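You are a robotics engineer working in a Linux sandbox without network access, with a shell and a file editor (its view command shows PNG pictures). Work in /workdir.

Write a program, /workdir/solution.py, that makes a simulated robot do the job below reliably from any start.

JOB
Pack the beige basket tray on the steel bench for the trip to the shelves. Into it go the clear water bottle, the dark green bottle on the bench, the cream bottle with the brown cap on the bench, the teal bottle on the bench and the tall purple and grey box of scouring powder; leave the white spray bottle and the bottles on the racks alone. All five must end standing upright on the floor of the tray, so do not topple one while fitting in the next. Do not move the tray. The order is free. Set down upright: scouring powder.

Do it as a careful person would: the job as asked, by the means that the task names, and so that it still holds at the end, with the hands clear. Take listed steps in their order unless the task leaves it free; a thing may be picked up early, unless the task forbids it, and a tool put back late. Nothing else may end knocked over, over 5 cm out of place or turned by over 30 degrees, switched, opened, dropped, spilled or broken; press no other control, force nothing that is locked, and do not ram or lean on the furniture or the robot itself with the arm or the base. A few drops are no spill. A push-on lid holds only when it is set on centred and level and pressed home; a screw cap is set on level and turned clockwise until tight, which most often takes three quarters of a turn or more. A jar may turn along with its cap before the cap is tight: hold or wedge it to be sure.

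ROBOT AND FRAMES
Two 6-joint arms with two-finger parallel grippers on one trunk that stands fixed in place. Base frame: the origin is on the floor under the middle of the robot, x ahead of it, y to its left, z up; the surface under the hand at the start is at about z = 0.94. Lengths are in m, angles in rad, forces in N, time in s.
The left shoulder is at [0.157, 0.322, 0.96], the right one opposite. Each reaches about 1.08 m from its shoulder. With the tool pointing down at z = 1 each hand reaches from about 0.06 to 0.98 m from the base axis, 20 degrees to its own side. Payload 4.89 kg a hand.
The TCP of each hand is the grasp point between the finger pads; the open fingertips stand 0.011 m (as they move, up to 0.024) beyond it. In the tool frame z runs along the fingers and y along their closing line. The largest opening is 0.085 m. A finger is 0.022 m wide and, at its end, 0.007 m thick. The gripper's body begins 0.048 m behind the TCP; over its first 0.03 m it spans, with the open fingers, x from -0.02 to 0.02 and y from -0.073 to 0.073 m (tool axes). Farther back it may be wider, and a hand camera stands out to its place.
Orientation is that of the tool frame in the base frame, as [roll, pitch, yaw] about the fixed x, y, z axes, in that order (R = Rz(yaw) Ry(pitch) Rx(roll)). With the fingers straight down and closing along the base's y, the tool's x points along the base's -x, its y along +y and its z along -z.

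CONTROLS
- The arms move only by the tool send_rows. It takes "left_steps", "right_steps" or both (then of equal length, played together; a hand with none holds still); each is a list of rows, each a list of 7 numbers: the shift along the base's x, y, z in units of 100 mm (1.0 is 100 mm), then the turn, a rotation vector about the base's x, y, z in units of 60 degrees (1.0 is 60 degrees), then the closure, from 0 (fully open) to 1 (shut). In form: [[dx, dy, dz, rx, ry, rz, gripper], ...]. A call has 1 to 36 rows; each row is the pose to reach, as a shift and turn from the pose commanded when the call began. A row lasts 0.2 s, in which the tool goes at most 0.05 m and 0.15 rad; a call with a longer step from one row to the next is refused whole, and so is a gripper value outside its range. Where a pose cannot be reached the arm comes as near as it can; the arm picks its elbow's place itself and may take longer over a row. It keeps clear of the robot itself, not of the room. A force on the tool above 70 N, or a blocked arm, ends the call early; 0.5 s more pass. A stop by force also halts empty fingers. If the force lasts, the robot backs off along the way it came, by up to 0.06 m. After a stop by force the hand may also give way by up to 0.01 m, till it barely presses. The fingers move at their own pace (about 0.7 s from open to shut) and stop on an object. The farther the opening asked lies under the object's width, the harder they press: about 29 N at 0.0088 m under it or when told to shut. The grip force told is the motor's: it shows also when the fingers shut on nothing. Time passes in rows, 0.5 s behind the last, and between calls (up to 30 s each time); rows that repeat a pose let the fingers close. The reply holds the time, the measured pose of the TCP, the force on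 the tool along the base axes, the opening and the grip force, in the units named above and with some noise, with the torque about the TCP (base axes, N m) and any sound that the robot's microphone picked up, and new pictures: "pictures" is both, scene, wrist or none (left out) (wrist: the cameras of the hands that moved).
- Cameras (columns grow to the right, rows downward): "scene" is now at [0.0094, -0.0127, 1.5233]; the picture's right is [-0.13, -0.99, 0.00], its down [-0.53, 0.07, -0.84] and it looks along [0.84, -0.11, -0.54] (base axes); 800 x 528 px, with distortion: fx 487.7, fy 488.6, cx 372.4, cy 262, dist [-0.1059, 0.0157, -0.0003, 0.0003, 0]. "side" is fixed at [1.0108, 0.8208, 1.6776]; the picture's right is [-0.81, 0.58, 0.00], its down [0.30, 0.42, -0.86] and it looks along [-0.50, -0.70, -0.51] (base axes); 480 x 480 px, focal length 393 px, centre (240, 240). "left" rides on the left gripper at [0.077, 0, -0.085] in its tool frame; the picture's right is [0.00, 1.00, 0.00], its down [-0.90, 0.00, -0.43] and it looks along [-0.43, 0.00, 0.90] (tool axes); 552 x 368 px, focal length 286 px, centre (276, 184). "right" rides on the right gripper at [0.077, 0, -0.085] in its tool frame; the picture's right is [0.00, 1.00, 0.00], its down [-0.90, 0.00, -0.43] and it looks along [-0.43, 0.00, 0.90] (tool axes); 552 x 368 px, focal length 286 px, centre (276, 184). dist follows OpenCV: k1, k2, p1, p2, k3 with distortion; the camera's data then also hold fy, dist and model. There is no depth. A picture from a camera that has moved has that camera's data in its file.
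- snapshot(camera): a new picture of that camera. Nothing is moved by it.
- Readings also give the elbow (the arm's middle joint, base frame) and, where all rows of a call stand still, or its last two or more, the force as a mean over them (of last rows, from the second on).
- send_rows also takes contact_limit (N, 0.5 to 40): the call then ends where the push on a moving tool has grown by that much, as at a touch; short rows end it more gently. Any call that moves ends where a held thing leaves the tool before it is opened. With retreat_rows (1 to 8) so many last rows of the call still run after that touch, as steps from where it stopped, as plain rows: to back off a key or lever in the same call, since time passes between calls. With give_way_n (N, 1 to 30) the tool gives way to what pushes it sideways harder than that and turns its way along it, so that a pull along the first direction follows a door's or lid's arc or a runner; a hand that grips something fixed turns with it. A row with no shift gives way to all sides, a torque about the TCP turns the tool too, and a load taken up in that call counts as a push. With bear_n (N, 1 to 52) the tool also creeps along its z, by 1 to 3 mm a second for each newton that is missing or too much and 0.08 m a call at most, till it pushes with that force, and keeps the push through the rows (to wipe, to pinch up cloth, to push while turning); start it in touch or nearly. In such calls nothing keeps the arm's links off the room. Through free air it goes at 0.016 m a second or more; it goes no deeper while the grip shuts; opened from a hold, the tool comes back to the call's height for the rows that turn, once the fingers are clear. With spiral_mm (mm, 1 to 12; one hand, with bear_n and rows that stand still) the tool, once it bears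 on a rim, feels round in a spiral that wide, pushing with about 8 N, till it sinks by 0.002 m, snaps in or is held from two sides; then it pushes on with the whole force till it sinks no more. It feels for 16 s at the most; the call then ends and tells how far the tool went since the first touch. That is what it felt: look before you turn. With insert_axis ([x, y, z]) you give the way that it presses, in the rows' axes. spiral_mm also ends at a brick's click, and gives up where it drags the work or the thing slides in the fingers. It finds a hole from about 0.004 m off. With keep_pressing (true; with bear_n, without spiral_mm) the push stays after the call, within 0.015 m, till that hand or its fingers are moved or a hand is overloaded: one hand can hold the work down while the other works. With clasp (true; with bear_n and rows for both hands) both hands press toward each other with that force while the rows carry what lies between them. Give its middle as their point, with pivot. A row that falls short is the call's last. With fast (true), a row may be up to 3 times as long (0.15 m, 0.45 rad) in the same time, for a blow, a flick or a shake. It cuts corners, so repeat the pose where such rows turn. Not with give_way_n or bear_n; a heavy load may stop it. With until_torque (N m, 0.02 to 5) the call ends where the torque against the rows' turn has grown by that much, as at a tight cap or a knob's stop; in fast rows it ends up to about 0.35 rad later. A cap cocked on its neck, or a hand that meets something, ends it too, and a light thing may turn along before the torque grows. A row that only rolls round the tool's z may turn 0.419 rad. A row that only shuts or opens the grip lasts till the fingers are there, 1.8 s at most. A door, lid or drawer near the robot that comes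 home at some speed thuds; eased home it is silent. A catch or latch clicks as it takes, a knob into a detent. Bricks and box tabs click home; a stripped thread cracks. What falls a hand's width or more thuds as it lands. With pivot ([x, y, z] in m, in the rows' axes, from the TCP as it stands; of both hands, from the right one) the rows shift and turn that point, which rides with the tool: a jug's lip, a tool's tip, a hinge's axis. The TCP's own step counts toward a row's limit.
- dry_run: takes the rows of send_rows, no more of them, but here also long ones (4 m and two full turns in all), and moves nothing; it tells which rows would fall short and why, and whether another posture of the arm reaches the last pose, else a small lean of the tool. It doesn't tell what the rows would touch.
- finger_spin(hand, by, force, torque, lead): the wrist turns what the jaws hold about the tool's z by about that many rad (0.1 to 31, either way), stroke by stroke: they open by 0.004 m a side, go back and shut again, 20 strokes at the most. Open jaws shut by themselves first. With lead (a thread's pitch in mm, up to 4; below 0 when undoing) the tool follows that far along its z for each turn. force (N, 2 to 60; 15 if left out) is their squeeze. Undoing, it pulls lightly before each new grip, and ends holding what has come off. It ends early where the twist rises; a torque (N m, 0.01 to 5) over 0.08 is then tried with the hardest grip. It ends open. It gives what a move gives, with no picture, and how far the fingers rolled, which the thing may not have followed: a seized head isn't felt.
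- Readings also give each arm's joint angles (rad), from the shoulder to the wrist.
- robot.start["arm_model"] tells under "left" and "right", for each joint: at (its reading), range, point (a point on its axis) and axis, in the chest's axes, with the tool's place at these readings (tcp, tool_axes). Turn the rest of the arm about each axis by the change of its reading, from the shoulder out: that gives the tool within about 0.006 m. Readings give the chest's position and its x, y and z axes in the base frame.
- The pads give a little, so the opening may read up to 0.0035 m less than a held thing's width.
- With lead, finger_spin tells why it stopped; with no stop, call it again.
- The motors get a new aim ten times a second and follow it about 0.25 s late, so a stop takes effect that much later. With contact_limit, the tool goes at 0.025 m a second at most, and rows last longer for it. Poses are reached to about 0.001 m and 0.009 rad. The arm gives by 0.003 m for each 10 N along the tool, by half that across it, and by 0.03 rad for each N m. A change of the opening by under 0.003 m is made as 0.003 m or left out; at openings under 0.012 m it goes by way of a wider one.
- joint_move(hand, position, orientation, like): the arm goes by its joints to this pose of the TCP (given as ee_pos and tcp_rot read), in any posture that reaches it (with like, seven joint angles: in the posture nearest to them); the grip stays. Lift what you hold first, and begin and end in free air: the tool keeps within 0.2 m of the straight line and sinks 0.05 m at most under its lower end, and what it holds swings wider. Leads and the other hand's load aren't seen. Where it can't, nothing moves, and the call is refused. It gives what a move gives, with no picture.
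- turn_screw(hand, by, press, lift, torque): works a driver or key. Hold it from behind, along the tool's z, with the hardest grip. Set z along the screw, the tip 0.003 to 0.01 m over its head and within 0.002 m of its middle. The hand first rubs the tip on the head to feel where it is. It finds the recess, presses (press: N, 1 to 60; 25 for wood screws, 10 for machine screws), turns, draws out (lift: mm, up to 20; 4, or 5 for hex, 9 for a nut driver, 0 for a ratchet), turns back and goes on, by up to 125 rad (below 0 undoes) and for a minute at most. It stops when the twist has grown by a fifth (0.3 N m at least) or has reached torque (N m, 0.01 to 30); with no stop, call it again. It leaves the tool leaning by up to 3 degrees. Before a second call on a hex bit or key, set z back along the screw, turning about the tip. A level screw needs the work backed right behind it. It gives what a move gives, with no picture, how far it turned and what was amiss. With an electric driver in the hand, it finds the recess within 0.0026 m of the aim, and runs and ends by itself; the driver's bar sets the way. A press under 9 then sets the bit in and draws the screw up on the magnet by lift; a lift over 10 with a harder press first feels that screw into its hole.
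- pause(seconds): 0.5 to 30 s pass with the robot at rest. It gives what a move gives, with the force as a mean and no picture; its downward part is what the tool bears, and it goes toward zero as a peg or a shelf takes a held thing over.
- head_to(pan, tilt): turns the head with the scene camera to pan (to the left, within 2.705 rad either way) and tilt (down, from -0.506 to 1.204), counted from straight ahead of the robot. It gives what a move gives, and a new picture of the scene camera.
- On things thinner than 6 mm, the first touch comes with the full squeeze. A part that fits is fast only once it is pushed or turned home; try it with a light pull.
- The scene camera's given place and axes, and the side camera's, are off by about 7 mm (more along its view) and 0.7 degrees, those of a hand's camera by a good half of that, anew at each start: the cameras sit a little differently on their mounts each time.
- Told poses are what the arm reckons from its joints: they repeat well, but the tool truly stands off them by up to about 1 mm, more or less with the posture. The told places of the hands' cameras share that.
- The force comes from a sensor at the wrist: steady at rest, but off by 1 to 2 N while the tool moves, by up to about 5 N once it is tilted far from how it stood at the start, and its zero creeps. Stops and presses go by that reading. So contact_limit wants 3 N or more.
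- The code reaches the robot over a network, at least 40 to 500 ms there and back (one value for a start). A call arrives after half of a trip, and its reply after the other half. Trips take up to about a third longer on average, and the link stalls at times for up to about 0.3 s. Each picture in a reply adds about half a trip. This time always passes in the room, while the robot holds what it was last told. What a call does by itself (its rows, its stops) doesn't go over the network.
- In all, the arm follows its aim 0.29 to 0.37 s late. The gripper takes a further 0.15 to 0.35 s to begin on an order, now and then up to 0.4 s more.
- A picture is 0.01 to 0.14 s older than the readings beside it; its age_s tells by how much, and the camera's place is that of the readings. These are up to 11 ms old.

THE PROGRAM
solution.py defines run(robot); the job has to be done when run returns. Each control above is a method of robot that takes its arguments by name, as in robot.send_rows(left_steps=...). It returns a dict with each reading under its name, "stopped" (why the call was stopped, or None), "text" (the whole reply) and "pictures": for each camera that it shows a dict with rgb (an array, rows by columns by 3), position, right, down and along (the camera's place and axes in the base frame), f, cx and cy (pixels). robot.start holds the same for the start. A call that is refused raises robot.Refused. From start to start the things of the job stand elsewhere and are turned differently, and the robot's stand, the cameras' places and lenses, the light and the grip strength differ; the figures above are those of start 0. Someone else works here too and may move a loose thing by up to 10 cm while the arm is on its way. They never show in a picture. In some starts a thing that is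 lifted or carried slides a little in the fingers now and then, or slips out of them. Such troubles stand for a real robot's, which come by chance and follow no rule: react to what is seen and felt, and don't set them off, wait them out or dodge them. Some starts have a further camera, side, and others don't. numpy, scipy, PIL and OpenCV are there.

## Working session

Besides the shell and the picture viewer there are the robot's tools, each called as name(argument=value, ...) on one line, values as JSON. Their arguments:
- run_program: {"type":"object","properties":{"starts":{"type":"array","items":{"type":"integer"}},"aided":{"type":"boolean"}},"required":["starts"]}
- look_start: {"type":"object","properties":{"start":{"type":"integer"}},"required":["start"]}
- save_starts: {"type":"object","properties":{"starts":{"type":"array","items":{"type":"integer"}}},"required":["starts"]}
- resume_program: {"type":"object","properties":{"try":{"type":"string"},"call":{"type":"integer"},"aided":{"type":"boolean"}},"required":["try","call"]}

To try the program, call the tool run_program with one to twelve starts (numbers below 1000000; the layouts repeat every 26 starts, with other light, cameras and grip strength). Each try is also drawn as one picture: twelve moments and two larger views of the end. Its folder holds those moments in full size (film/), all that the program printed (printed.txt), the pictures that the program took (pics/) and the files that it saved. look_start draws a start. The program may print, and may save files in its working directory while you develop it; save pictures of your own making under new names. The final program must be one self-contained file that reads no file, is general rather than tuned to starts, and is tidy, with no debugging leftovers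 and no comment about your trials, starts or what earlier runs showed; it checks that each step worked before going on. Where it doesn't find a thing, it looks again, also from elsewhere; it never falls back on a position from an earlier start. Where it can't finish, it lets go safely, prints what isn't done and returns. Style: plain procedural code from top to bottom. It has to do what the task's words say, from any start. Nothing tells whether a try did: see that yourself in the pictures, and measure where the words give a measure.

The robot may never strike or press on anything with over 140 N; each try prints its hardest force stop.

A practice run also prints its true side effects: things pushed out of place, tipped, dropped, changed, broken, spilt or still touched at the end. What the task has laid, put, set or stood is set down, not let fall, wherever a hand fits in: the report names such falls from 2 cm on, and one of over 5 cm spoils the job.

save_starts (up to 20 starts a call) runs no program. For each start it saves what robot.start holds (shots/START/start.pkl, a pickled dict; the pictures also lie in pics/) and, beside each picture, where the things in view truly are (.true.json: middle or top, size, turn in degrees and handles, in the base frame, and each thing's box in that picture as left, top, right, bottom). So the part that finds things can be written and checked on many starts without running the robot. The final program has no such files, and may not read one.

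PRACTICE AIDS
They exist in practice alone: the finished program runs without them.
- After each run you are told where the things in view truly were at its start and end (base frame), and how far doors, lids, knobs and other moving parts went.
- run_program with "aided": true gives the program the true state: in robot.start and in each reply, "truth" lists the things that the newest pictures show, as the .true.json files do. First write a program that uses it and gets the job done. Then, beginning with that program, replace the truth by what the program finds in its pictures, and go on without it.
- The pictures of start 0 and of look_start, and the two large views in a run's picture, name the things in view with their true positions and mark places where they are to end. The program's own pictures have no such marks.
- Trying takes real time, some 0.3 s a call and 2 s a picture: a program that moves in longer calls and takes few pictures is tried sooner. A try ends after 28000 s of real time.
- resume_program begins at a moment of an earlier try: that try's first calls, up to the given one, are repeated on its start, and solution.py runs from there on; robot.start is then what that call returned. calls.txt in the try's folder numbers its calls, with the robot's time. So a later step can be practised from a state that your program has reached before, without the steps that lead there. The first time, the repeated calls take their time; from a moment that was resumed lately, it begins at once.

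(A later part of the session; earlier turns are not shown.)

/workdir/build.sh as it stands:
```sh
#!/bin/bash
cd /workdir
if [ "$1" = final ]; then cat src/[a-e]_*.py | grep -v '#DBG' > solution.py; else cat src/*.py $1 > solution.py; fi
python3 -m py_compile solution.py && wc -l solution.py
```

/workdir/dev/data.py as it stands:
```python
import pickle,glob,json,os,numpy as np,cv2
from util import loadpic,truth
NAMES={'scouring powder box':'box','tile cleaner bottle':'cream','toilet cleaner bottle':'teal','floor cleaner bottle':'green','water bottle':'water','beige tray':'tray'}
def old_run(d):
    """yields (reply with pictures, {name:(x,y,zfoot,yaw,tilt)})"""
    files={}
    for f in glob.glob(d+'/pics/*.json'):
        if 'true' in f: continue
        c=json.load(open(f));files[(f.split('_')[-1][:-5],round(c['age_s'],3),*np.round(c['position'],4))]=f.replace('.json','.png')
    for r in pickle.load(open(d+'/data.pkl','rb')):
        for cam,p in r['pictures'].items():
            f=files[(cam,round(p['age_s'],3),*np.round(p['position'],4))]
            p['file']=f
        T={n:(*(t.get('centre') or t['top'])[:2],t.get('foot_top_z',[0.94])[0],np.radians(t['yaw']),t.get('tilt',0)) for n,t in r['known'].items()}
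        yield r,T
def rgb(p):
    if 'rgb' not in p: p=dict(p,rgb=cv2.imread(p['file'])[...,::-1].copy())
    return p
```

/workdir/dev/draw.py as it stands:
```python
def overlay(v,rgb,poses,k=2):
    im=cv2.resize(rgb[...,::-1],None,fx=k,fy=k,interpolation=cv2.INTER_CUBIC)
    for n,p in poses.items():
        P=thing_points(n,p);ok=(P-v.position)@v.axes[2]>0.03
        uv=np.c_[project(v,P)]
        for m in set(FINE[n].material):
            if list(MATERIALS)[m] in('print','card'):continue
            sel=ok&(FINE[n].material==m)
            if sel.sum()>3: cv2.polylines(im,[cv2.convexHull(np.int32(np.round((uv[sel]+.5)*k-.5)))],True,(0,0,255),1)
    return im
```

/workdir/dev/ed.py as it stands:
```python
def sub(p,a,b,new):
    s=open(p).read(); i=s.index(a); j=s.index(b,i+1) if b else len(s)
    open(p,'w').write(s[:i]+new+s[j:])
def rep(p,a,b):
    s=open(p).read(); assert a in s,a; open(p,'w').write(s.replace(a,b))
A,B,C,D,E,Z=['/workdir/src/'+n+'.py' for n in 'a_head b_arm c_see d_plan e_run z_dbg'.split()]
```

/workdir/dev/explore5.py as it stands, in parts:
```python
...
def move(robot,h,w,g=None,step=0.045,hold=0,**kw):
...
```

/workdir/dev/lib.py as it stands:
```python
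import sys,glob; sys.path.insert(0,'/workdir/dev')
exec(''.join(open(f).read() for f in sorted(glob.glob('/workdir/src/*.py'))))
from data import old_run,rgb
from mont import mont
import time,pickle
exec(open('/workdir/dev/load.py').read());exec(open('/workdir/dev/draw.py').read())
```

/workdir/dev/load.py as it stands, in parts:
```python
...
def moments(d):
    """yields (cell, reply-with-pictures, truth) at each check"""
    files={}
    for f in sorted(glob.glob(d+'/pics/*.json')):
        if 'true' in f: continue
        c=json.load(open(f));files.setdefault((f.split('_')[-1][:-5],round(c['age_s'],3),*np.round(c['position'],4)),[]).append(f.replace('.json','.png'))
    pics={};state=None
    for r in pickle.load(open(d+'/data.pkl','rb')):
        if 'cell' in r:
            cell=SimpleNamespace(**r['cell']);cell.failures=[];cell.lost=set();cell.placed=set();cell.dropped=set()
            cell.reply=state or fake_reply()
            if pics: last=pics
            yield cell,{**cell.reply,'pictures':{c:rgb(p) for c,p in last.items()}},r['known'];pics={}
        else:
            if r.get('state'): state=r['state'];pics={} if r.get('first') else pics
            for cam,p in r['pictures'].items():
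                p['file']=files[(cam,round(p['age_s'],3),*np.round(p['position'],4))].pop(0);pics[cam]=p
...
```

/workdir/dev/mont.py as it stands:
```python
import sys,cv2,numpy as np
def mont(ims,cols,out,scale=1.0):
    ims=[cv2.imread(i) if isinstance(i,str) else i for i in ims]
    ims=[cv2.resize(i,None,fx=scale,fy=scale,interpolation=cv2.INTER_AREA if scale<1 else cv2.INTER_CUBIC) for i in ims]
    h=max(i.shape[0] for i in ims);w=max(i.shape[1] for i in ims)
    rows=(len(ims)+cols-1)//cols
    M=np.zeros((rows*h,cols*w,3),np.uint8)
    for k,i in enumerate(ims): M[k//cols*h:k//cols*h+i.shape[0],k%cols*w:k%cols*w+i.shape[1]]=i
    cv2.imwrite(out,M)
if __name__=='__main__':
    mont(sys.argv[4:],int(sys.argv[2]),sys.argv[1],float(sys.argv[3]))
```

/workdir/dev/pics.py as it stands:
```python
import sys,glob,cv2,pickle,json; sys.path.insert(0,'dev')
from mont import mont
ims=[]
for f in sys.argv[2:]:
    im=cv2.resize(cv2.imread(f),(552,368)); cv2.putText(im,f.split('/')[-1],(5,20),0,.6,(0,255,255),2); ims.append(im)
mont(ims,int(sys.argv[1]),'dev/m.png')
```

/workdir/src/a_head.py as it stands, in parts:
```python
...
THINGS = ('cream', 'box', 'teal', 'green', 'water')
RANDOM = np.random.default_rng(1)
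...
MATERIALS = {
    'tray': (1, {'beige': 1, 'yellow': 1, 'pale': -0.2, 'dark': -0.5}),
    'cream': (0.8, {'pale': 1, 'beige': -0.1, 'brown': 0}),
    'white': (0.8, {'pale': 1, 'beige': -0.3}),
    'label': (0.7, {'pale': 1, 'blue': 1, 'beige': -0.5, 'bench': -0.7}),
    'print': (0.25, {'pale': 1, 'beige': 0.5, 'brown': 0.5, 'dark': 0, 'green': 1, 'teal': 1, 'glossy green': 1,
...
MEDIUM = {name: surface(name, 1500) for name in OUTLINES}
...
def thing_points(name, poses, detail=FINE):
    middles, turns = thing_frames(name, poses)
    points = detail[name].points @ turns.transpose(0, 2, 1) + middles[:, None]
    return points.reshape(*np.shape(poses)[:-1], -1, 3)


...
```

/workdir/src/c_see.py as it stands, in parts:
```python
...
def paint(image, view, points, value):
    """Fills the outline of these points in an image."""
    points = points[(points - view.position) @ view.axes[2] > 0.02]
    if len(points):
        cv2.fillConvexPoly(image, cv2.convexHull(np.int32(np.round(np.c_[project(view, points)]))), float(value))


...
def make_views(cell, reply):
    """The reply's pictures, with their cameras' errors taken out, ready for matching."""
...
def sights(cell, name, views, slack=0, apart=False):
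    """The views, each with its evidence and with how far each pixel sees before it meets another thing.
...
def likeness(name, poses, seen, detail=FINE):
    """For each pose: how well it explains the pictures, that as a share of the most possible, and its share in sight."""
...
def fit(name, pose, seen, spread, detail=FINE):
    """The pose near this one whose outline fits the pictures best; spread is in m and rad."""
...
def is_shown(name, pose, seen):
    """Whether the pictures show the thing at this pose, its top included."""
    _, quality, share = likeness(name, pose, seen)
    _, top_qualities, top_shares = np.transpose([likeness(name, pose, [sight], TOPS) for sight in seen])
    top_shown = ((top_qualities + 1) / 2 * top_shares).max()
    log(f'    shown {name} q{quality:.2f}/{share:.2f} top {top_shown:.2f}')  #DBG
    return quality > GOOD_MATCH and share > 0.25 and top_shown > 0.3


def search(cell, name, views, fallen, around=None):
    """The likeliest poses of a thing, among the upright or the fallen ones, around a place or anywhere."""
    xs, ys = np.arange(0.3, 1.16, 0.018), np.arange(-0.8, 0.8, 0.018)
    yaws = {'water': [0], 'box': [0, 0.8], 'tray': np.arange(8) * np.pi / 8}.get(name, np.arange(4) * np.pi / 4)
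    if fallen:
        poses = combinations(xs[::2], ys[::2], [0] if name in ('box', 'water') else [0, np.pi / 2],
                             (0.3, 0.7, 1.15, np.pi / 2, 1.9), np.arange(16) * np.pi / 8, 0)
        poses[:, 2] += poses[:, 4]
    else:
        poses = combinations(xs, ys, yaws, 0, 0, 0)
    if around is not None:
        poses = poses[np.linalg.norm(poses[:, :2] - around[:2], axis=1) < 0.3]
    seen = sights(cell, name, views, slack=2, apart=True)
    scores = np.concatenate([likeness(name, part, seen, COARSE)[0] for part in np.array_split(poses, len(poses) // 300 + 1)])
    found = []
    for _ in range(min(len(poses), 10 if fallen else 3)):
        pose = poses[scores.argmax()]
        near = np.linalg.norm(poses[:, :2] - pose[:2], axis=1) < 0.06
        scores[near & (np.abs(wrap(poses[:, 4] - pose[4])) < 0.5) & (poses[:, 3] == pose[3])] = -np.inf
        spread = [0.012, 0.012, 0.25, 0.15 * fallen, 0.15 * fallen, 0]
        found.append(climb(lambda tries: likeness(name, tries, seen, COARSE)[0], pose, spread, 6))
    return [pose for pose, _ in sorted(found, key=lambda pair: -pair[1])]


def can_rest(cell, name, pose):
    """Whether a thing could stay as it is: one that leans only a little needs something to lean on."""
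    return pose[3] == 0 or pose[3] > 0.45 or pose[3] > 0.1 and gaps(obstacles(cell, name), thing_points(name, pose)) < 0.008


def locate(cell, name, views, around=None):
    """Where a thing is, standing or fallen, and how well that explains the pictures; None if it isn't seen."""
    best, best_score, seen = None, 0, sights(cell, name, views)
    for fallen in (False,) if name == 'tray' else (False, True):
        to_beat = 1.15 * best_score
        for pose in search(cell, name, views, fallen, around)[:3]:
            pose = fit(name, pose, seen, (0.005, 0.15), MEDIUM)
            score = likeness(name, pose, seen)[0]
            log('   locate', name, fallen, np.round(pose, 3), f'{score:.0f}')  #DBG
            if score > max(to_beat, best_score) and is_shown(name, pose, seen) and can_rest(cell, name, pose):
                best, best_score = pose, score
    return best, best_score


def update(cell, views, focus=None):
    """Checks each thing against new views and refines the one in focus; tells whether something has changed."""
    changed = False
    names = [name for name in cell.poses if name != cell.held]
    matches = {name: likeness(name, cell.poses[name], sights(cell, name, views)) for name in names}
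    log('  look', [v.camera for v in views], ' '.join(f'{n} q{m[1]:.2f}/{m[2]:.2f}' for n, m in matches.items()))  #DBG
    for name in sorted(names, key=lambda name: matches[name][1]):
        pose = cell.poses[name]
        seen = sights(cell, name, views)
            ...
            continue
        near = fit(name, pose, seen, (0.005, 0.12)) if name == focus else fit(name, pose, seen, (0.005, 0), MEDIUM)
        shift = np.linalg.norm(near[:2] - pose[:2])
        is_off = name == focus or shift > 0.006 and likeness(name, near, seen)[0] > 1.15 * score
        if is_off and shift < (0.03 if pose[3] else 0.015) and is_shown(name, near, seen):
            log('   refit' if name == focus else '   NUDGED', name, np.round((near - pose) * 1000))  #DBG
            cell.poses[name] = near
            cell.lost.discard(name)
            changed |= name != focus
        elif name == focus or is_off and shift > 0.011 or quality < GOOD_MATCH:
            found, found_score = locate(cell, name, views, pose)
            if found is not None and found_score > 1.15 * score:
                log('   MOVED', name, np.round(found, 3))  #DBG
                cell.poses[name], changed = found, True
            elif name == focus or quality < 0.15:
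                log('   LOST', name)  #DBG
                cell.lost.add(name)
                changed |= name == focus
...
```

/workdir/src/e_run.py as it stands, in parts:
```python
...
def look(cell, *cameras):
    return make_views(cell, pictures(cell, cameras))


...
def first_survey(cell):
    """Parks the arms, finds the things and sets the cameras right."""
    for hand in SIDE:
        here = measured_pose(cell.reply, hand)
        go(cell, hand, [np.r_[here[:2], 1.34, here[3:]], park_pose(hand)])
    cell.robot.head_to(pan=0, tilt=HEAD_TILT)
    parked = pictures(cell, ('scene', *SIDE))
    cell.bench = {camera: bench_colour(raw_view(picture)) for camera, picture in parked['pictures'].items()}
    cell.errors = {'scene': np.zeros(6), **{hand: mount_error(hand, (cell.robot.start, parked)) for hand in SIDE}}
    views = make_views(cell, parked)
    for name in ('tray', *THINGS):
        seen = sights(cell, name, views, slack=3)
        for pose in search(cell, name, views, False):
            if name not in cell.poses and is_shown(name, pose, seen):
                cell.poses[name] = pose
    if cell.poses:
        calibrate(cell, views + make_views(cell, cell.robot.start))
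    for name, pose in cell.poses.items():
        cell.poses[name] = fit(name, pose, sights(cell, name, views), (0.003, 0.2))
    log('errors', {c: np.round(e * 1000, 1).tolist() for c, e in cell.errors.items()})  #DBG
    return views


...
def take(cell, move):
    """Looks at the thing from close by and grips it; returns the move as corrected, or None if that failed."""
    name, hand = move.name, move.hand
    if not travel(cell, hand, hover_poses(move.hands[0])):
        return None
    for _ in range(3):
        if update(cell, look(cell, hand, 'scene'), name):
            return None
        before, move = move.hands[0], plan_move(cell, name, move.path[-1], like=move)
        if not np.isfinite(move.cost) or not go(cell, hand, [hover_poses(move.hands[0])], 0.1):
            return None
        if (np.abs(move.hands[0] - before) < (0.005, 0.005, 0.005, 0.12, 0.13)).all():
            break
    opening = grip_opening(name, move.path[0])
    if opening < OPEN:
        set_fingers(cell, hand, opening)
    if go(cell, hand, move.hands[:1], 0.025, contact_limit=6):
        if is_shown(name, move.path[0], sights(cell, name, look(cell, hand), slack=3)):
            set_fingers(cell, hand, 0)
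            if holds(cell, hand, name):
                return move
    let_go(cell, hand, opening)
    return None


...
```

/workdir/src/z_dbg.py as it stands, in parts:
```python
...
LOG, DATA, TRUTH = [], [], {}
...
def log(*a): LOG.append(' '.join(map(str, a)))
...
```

```bash
cd /workdir && P=runs/016_start147/pics; python3 dev/pics.py 2 $P/035_left.png $P/039_left.png $P/047_left.png $P/051_left.png
```

```text
[ WARN:0@0.039] global loadsave.cpp:275 findDecoder imread_('runs/016_start147/pics/035_left.png'): can't open/read file: check file path/integrity
Traceback (most recent call last):
  File "/workdir/dev/pics.py", line 5, in <module>
    im=cv2.resize(cv2.imread(f),(552,368)); cv2.putText(im,f.split('/')[-1],(5,20),0,.6,(0,255,255),2); ims.append(im)
cv2.error: OpenCV(4.12.0) /io/opencv/modules/imgproc/src/resize.cpp:4208: error: (-215:Assertion failed) !ssize.empty() in function 'resize'
```

View /workdir/dev/m.png

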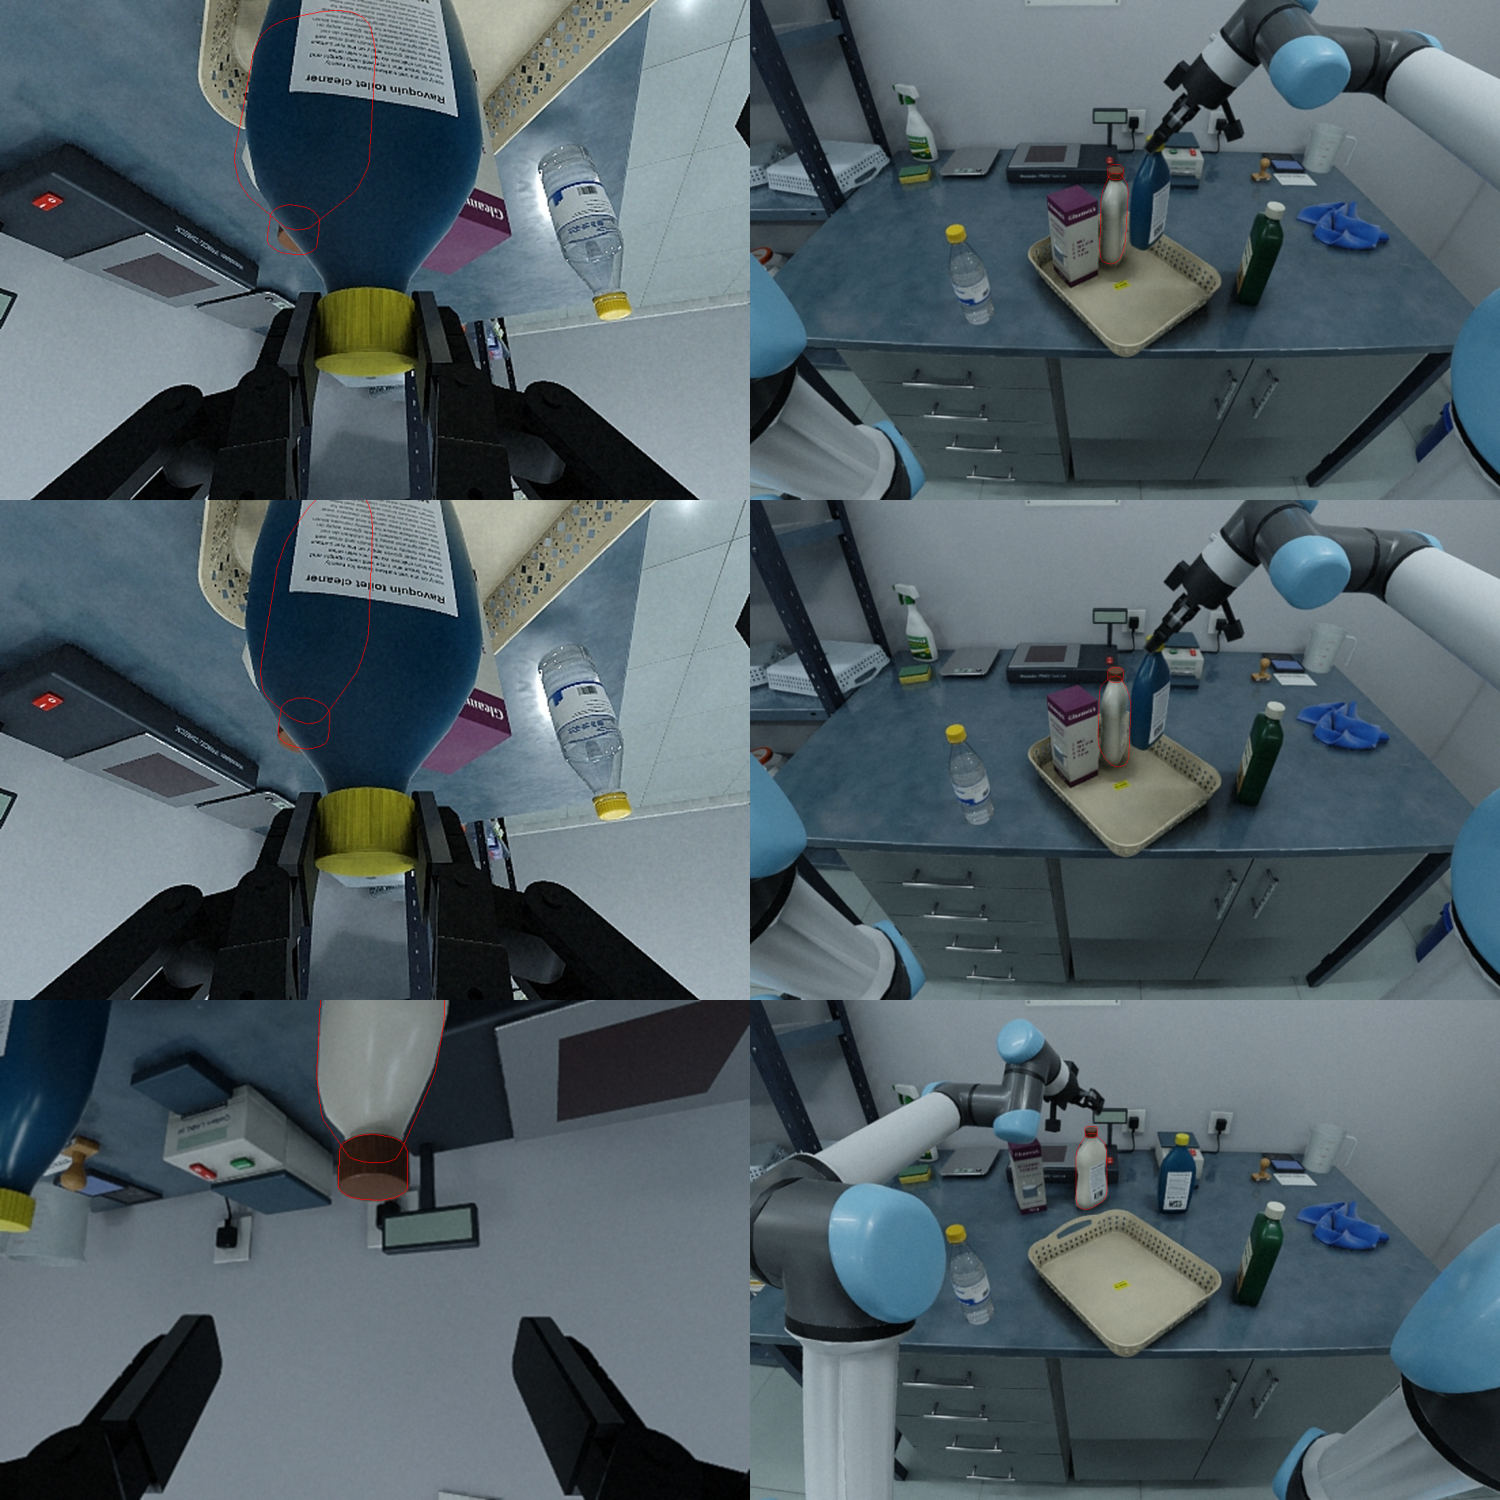

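```bash
cd /workdir && P=runs/016_start147/pics; python3 dev/pics.py 2 $P/036_left.png $P/040_left.png $P/048_left.png $P/052_left.png && echo ok
```

```text
[ WARN:0@0.019] global loadsave.cpp:275 findDecoder imread_('runs/016_start147/pics/036_left.png'): can't open/read file: check file path/integrity
Traceback (most recent call last):
  File "/workdir/dev/pics.py", line 5, in <module>
    im=cv2.resize(cv2.imread(f),(552,368)); cv2.putText(im,f.split('/')[-1],(5,20),0,.6,(0,255,255),2); ims.append(im)
cv2.error: OpenCV(4.12.0) /io/opencv/modules/imgproc/src/resize.cpp:4208: error: (-215:Assertion failed) !ssize.empty() in function 'resize'
```

View /workdir/dev/m.png

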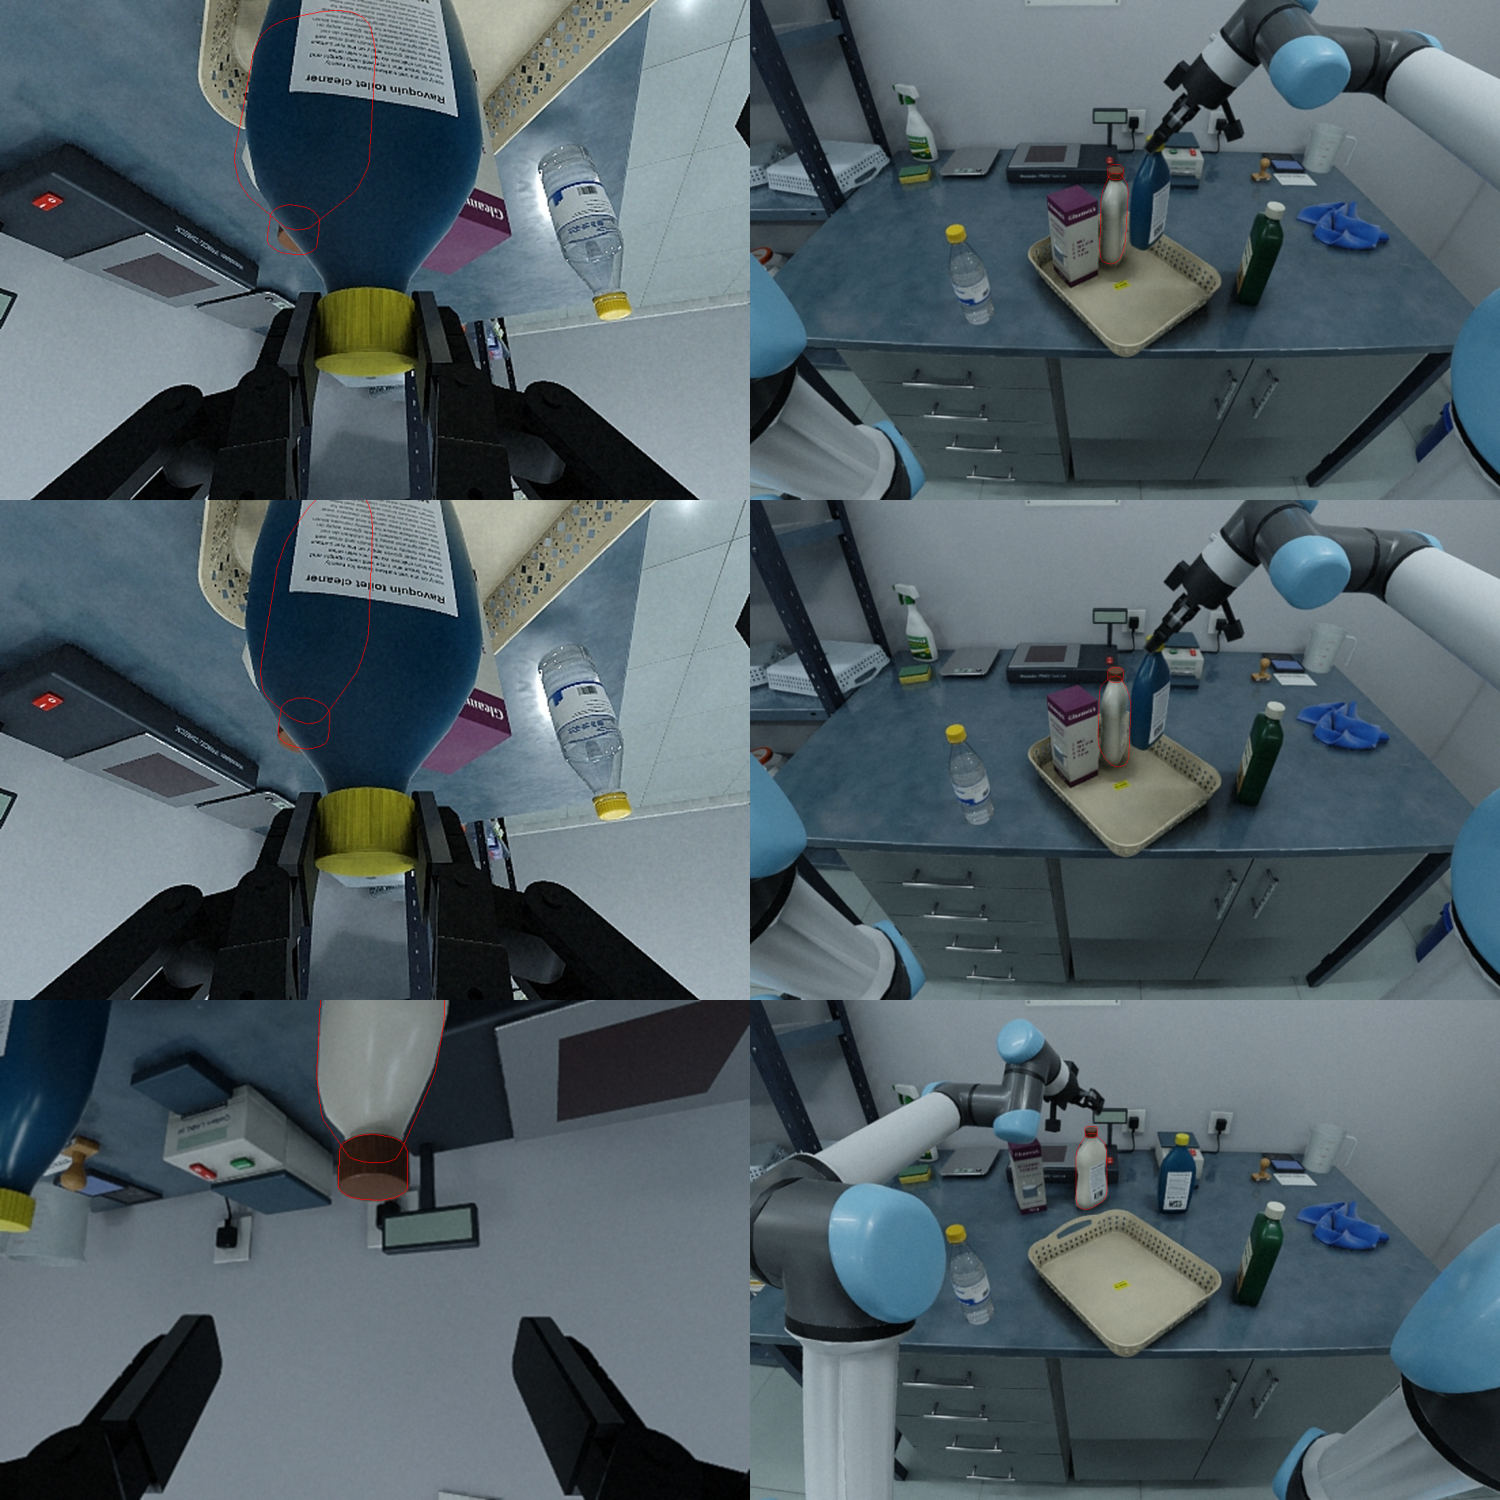

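```bash
cd /workdir && ls runs/016_start147/pics | grep png | tr '\n' ' '; df -h . | tail -1
```

```text
000_left.png 000_right.png 000_scene.png 000_side.png 004_scene.png 005_scene.png 006_left.png 007_right.png 010_right.png 011_scene.png 014_scene.png 015_left.png 016_right.png 019_right.png 020_scene.png 024_right.png 028_right.png 029_scene.png 032_right.png 033_scene.png 040_scene.png 041_left.png 042_right.png 045_left.png 046_scene.png 050_left.png 055_scene.png 056_left.png 057_right.png 060_left.png 061_scene.png 064_left.png 069_scene.png 070_left.png 071_right.png 074_right.png 075_scene.png 078_scene.png 079_left.png 080_right.png 083_right.png 084_scene.png 086_right.png 087_scene.png 090_right.png 094_right.png 095_scene.png 097_right.png 098_scene.png 104_scene.png 105_left.png 106_right.png 109_right.png 110_scene.png 112_scene.png 113_left.png 114_right.png 116_right.png 117_scene.png 120_right.png 123_right.png 124_scene.png 126_right.png 127_scene.png 132_scene.png 133_left.png 134_right.png 136_left.png 137_scene.png 140_left.png 143_left.png 144_scene.png 146_left.png 147_scene.png 149_left.png 150_scene.png 152_left.png 153_scene.png 158_scene.png 159_left.png 160_right.png 162_left.png 163_scene.png 166_left.png 170_scene.png 171_left.png 172_right.png 174_left.png 175_scene.png 177_left.png 178_scene.png 180_scene.png 181_left.png 182_right.png 184_left.png 185_scene.png 187_left.png 188_scene.png 190_scene.png 191_left.png 192_right.png 194_left.png 195_scene.png 198_left.png 202_scene.png 203_left.png 204_right.png 206_left.png 207_scene.png 210_left.png 214_scene.png 215_left.png 216_right.png 218_left.png 219_scene.png 221_scene.png 222_left.png 223_right.png 225_left.png 226_scene.png 229_left.png 233_scene.png 234_left.png 235_right.png 237_left.png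 238_scene.png 240_scene.png 241_left.png 242_right.png 244_left.png 245_scene.png 248_left.png 252_scene.png 253_left.png 254_right.png 256_left.png 257_scene.png 260_left.png 264_scene.png 265_left.png 266_right.png 268_left.png 269_scene.png 272_left.png 276_scene.png 277_left.png 278_right.png 280_left.png 281_scene.png 283_scene.png 284_left.png 285_right.png 287_left.png 288_scene.png 291_left.png 295_scene.png 296_left.png 297_right.png 299_left.png 300_scene.png 302_scene.png 303_left.png 304_right.png 306_left.png 307_scene.png 310_left.png 314_scene.png 315_left.png 316_right.png 318_left.png 319_scene.png 321_scene.png 322_left.png 323_right.png /dev/vda        252G  3.3G   78G   5% /
```

```bash
cd /workdir && P=runs/016_start147/pics; python3 dev/pics.py 2 $P/045_left.png $P/050_left.png $P/060_left.png $P/064_left.png && echo ok
```

```text
ok
```

View /workdir/dev/m.png

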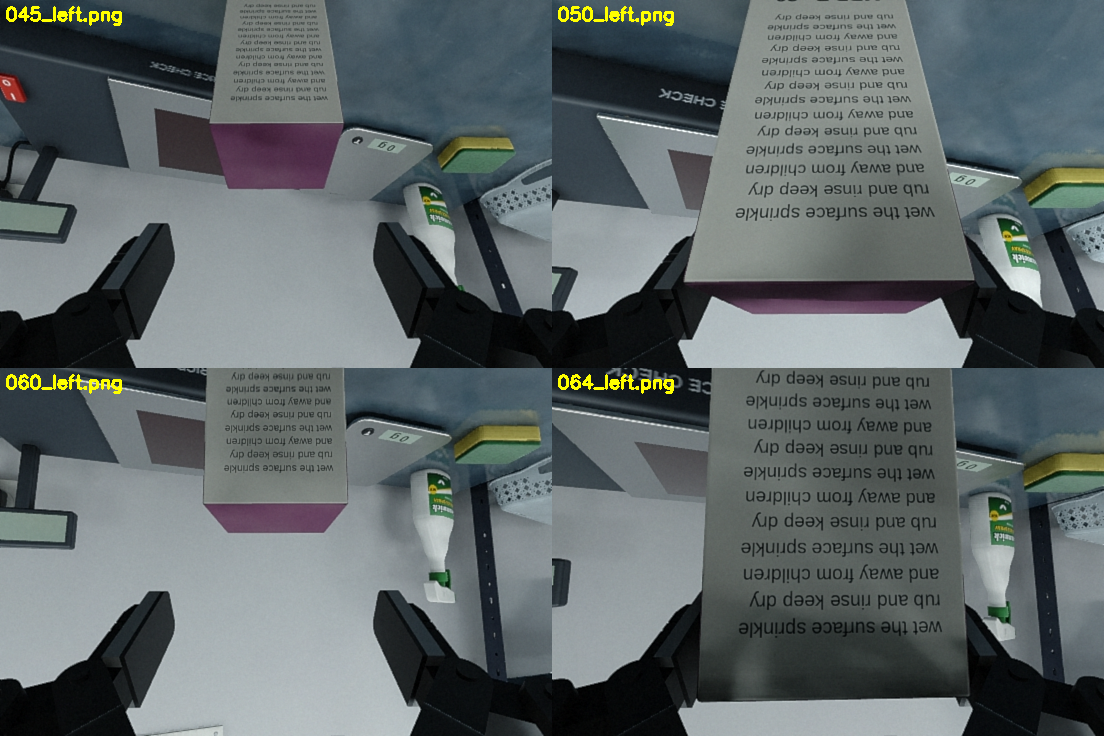

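```bash
cd /workdir && export OMP_NUM_THREADS=1 OPENBLAS_NUM_THREADS=1 && sed -n 103,120p runs/016_start152/log.txt | cut -c1-150; sed -n 154,178p runs/016_start147/log.txt | cut -c1-150; cat dev/t_fp.py dev/t_loc.py
```

```text
STALE green [-0.005  0.043 -0.511  0.     0.     0.   ]
MOVE teal right c1.6 [ 0.806 -0.498  1.165 -0.104  0.3  ] [ 0.507 -0.057  1.71   0.     0.     0.003] 0.3
    t=206.4 right n=13 [ 0.785 -0.496  1.267] [0 0 0 0 0] w=0.0853 F=[-0.1, 1.0, 0.8] 
  look ['right', 'scene'] tray q0.86/0.77 cream q0.61/1.00 box q0.72/1.00 teal q0.80/1.00 green q-0.17/0.99 water q0.54/1.00
   locate green False [ 0.666 -0.488  2.07   0.     0.     0.   ] 47
    shown green q0.77/0.79 top 0.18
   locate green False [ 0.666 -0.488  2.069  0.     0.     0.   ] 47
    shown green q0.77/0.79 top 0.18
   locate green False [ 0.666 -0.488  2.07   0.     0.     0.   ] 47
    shown green q0.77/0.79 top 0.18
   locate green True [ 0.666 -0.485  5.314  0.019  4.181  0.   ] 47
    shown green q0.75/0.81 top 0.20
   locate green True [ 0.666 -0.485  5.296 -0.093  5.788  0.   ] 47
    shown green q0.75/0.81 top 0.20
   locate green True [ 0.67  -0.487 -0.949 -0.087 -0.231  0.   ] 48
    shown green q0.80/0.80 top 0.18
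   LOST green
    shown teal q0.85/1.00 top 0.97
MOVE green right c2.7 [ 0.488 -0.5    1.165 -0.185  0.3  ] [ 0.513 -0.108  1.542  0.     0.     0.003] 0.3
    t=314.2 right n=10 [ 0.468 -0.496  1.267] [0 0 0 5 0] w=0.0848 F=[0.2, -0.2, 0.7] 
  look ['right', 'scene'] tray q0.70/0.76 cream q0.64/0.91 box q0.66/1.00 teal q0.74/1.00 green q0.77/1.00 water q0.74/0.90
    shown green q0.77/1.00 top 0.91
   refit green [0. 1. 8. 0. 0. 0.]
   err tray -2,-1,0 | cream 1,2,1 | box 3,-1,2 | teal 0,-1,0 | green -1,0,0 | water -1,-1,0
    t=318.3 right n=3 [ 0.468 -0.496  1.267] [0 0 0 5 0] w=0.0848 F=[0.0, -0.1, 0.6] 
    t=323.6 right n=23 [ 0.488 -0.499  1.165] [ 0  0  0 -3 -2] w=0.0848 F=[0.0, 0.0, 0.9] 
    shown green q0.82/1.00 top 0.92
    t=326.2 right n=0 [ 0.488 -0.499  1.165]  w=0.0324 F=[-0.2, -0.6, 1.0] 
    t=329.6 right n=13 [ 0.489 -0.5    1.27 ] [ 1  0  0 -3  3] w=0.0324 F=[0.1, 0.0, -5.8] 
  look ['right', 'scene'] tray q0.71/0.76 cream q0.64/0.91 box q0.67/1.00 teal q0.75/1.00 water q0.74/0.90
   err tray -2,-1,0 | cream 1,2,1 | box 3,-1,2 | teal 0,-1,0 | green -6,2,-2 | water -1,-1,0
    t=336.9 right n=22 [ 0.511 -0.106  1.27 ] [ 0  0  0 -1 -7] w=0.0324 F=[0.0, -0.8, -5.5] 
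  look ['right', 'scene'] tray q0.73/0.69 cream q0.73/1.00 box q0.66/1.00 teal q0.79/0.52 water q0.74/0.90
   err tray -2,-1,0 | cream 1,2,1 | box 3,-1,2 | teal 0,-1,0 | green -2,4,-3 | water -1,-1,0
    t=343.8 right n=25 [ 0.512 -0.106  1.169] [ 1  0 11  0 -1] w=0.0324 F=[0.0, -0.1, -3.7] STOP stopped in row 24 (right hand): the force on the tool
  handled green True
    t=345.7 right n=0 [ 0.511 -0.106  1.169]  w=0.06 F=[-0.1, 0.3, 0.5] 
    t=348.6 right n=11 [ 0.498 -0.088  1.271] [ 0  1  0  0 -1] w=0.06 F=[-0.4, -0.8, 0.0] 
    t=352.6 right n=16 [ 0.4  -0.5   1.42] [ 0  0  0 -2  5] w=0.0852 F=[0.0, 0.6, -0.1] 
  look ['scene', 'left', 'right'] tray q0.64/0.59 cream q0.63/1.00 box q0.69/1.00 teal q0.70/1.00 green q0.39/0.95 water q0.75/1.00
    shown green q0.69/0.97 top 0.90
   NUDGED green [  2. -13.   0.   0.   0.   0.]
   err tray -2,-1,0 | cream 1,2,1 | box 3,-1,2 | teal 0,-1,0 | green -3,-3,-4 | water -1,-1,0
exec(open('dev/lib.py').read())
def hm(v,P):
    m=np.zeros(v.size,'u1');paint(m,v,P,1);return cv2.dilate(m,np.ones((7,7)))>0
for d in sys.argv[1:]:
    cell,reply,T=next(moments(d));views=make_views(cell,reply);txt=''
    for name in THINGS:
        pose=cell.poses[name];sc,q,_=likeness(name,pose,sights(cell,name,views));tq=likeness(name,pose,sights(cell,name,views),TOPS)[1]
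        vs=[SimpleNamespace(**{**vars(v),'evidence':np.where(np.tile(hm(v,thing_points(name,pose)),(len(MATERIALS),1)),np.float32(-1),v.evidence)}) for v in views]
        LOG.clear();t0=time.time();f,s=locate(cell,name,vs,pose if d[-1] in '02468' else None)
        tops=[l.split()[-1].split('/')[0] for l in LOG if 'shown' in l and float(l.split()[2][1:].split('/')[0])>0.25]
        txt+=f' {name} {sc:.0f} q{q:.2f} t{tq:.2f} [{"FP%.0f"%s if f is not None else ""} {" ".join(tops)}]'
    print(d[-3:],txt,f'{time.time()-t0:.1f}s',flush=True)
exec(open('dev/lib.py').read())
# re-locate every truly fallen thing in the first park look where it shows up
for d in sys.argv[1:]:
    done={}
    for cell,reply,T in moments(d):
        if len(reply['pictures'])<3: continue
        for n in THINGS:
            t=T[n]
            if t.get('tilt',0)>5 and (n not in done or np.linalg.norm(np.subtract(done[n],t['centre']))>0.01):
                done[n]=t['centre'];cell.poses.pop(n,None);views=make_views(cell,reply);LOG.clear()
                f,s=locate(cell,n,views,np.r_[t['centre'][:2]]+RANDOM.normal(0,0.07,2))
                print(d[-3:],n,t['centre'],t['tilt'],'->',None if f is None else (np.round((thing_frames(n,f)[0][0]-t['centre'])*1000),round(np.degrees(f[3])),round(s)),[l.split(None,2)[2] for l in LOG if 'shown' in l][-2:],flush=True)
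                if f is not None: cell.poses[n]=f
```

```bash
cd /workdir && export OMP_NUM_THREADS=1 OPENBLAS_NUM_THREADS=1 && python3 - <<'E'
exec(open('dev/ed.py').read())
rep(C,"and top_shown > 0.3\n","and top_shown > (0.15 if name == 'box' else 0.3)\n")
sub(C,"def locate(","def update(",'''def locate(cell, name, views, around=None):
    """Where a thing is, standing or fallen, and how well that explains the pictures; None if it isn't seen.

    What looked like it in the same place beside all the known things in the first views is something else."""
    best, best_merit, best_score = None, 0, 0
    seen, seen_first = sights(cell, name, views), sights(cell.first, None, cell.first.views, slack=2, apart=True)
    for fallen in (False,) if name == 'tray' else (False, True):
        to_beat = 1.3 * best_merit
        for pose in search(cell, name, views, fallen, around)[:3]:
            pose = fit(name, pose, seen, (0.005, 0.15), MEDIUM)
            score, quality, _ = likeness(name, pose, seen)
            log('   locate', name, fallen, np.round(pose, 3), f'{score:.0f}')  #DBG
            if score * quality > max(to_beat, best_merit) and is_shown(name, pose, seen) and can_rest(cell, name, pose):
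                if name == 'tray' or name not in cell.first.poses or not is_shown(name, pose, seen_first):
                    best, best_merit, best_score = pose, score * quality, score
    return best, best_score


''')
rep(C,"            changed |= name != focus\n","")
rep(E,"    log('errors',","    cell.first = SimpleNamespace(poses=dict(cell.poses), views=views)\n    log('errors',")
rep(E,"""        if update(cell, look(cell, hand, 'scene'), name):
            return None
""","""        changed = update(cell, look(cell, hand, 'scene'), name)
        if changed or cell.lost and all(failed.name != name for failed in cell.failures):
            return None
""")
rep(E,"""        if is_shown(name, move.path[0], sights(cell, name, look(cell, hand), slack=3)):
""","""        quality = likeness(name, move.path[0], sights(cell, name, look(cell, hand), slack=3))[1]
        log('  at grip [ 0', quality, ']')  #DBG
        if quality > -0.15:
""")
s=open('dev/load.py').read()
s=s.replace("    pics={};state=None\n","    pics={};state=None;first=None\n").replace("""            yield cell,{**cell.reply,'pictures':{c:rgb(p) for c,p in last.items()}},r['known'];pics={}""","""            reply={**cell.reply,'pictures':{c:rgb(p) for c,p in last.items()}}
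            if first is None: first=SimpleNamespace(poses=dict(cell.poses),views=make_views(cell,reply))
            cell.first=first
            yield cell,reply,r['known'];pics={}""")
open('dev/load.py','w').write(s)
E
cat > dev/t_fp.py <<'E'
exec(open('dev/lib.py').read())
def hm(v,P):
    m=np.zeros(v.size,'u1');paint(m,v,P,1);return cv2.dilate(m,np.ones((7,7)))>0
# hide each thing in a later moment and see whether something else is taken for it
for d in sys.argv[1:]:
    M=list(moments(d));txt=''
    for name in THINGS:
        cell,reply,T=M[RANDOM.integers(1,len(M))];views=make_views(cell,reply)
        if name not in cell.poses: continue
        pose=cell.poses[name]
        vs=[SimpleNamespace(**{**vars(v),'evidence':np.where(np.tile(hm(v,thing_points(name,pose)),(len(MATERIALS),1)),np.float32(-1),v.evidence)}) for v in views]
        LOG.clear();f,s=locate(cell,name,vs,None)
        txt+=f' {name} {len(views)}'+(f' FP{s:.0f} {np.round(f,2)} {LOG[-2:]}' if f is not None else '')
    print(d[-3:],txt,flush=True)
E
(timeout 550 python3 dev/t_fp.py runs/015_* runs/016_start152 > /tmp/a.txt 2>&1 &  timeout 550 python3 dev/t_loc.py runs/011_* > /tmp/b.txt 2>&1; wait); cat /tmp/a.txt /tmp/b.txt
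```

```text
140  cream 2 box 2 teal 2 FP26 [1.11 0.65 4.54 1.51 3.62 0.  ] ['   locate teal True [1.119 0.702 4.813 2.065 4.121 0.   ] 31', '    shown teal q0.56/0.09 top 0.78'] green 2 water 2
141  box 2 teal 2 FP12 [1.01 0.61 5.57 1.29 4.04 0.  ] ['   locate teal True [0.683 0.439 7.223 0.609 5.959 0.   ] 11', '    shown teal q0.46/0.04 top 0.52'] green 3 water 3
142  cream 3 box 2 teal 3 green 2 water 3
143  cream 2 box 2 teal 2 green 2 water 2
144  cream 2 box 2 teal 2 green 2 water 2
145  cream 2 box 3 teal 2 green 2 water 2
152  cream 2 box 3 teal 2 green 2 water 3
130 teal [0.69, -0.188, 0.967] 92 -> (array([ 1.,  2., -2.]), 91, 61) ['q0.51/0.95 top 0.87', 'q-0.78/0.95 top 0.02']
130 teal [0.722, -0.165, 0.967] 92 -> (array([ 3.,  2., -1.]), 91, 77) ['q0.48/1.00 top 0.87', 'q-0.78/1.00 top 0.03']
130 green [0.681, -0.272, 1.003] 81 -> (array([ 4.,  1., -4.]), 78, 75) ['q0.68/1.00 top 0.86', 'q-0.77/1.00 top 0.57']
131 green [0.498, -0.552, 0.963] 90 -> (array([-1.,  1.,  1.]), 91, 101) ['q0.74/1.00 top 0.89', 'q-0.96/0.96 top 0.04']
131 water [0.451, 0.421, 0.972] 90 -> (array([-3.,  2.,  1.]), 89, 48) ['q0.37/0.99 top 0.62', 'q-0.63/0.95 top 0.02']
132 teal [0.71, -0.328, 0.964] 92 -> (array([ 2., -2.,  1.]), 91, 54) ['q0.67/0.99 top 0.75', 'q-0.91/0.69 top 0.02']
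132 teal [0.805, -0.082, 0.964] 92 -> (array([-1., -2.,  2.]), 93, 35) ['q0.47/0.97 top 0.75', 'q-0.95/0.67 top 0.04']
133 teal [0.631, -0.11, 0.967] 92 -> (array([ 1.,  2., -1.]), 91, 92) ['q0.59/0.99 top 0.74', 'q-0.83/0.99 top 0.02']
133 green [0.628, -0.172, 0.996] 78 -> (array([ 2.,  4., -1.]), 77, 73) ['q0.61/0.93 top 0.78', 'q0.61/0.93 top 0.78']
134 cream [1.014, -0.108, 0.966] 91 -> (array([-4.,  2.,  2.]), 92, 66) ['q0.49/1.00 top 0.44', 'q-0.88/1.00 top 0.05']
135 teal [0.822, 0.033, 0.964] 92 -> (array([-2., -3.,  3.]), 92, 52) ['q0.49/0.89 top 0.85', 'q-0.97/0.88 top 0.05']
135 green [0.465, -0.361, 0.982] 91 -> (array([-3., -2.,  3.]), 92, 154) ['q0.74/1.00 top 0.92', 'q-0.72/0.96 top 0.78']
```

```bash
cd /workdir && python3 - <<'E'
exec(open('dev/ed.py').read())
rep(C,"xs, ys = np.arange(0.3, 1.16, 0.018),","xs, ys = np.arange(0.3, 1.04 if fallen else 1.16, 0.018),")
rep(C,"        to_beat = 1.3 * best_merit\n","        to_beat = max(1.3 * best_merit, 8) if fallen else 0\n")
E
./build.sh dev/h_drop.py
```

```text
1205 solution.py
```

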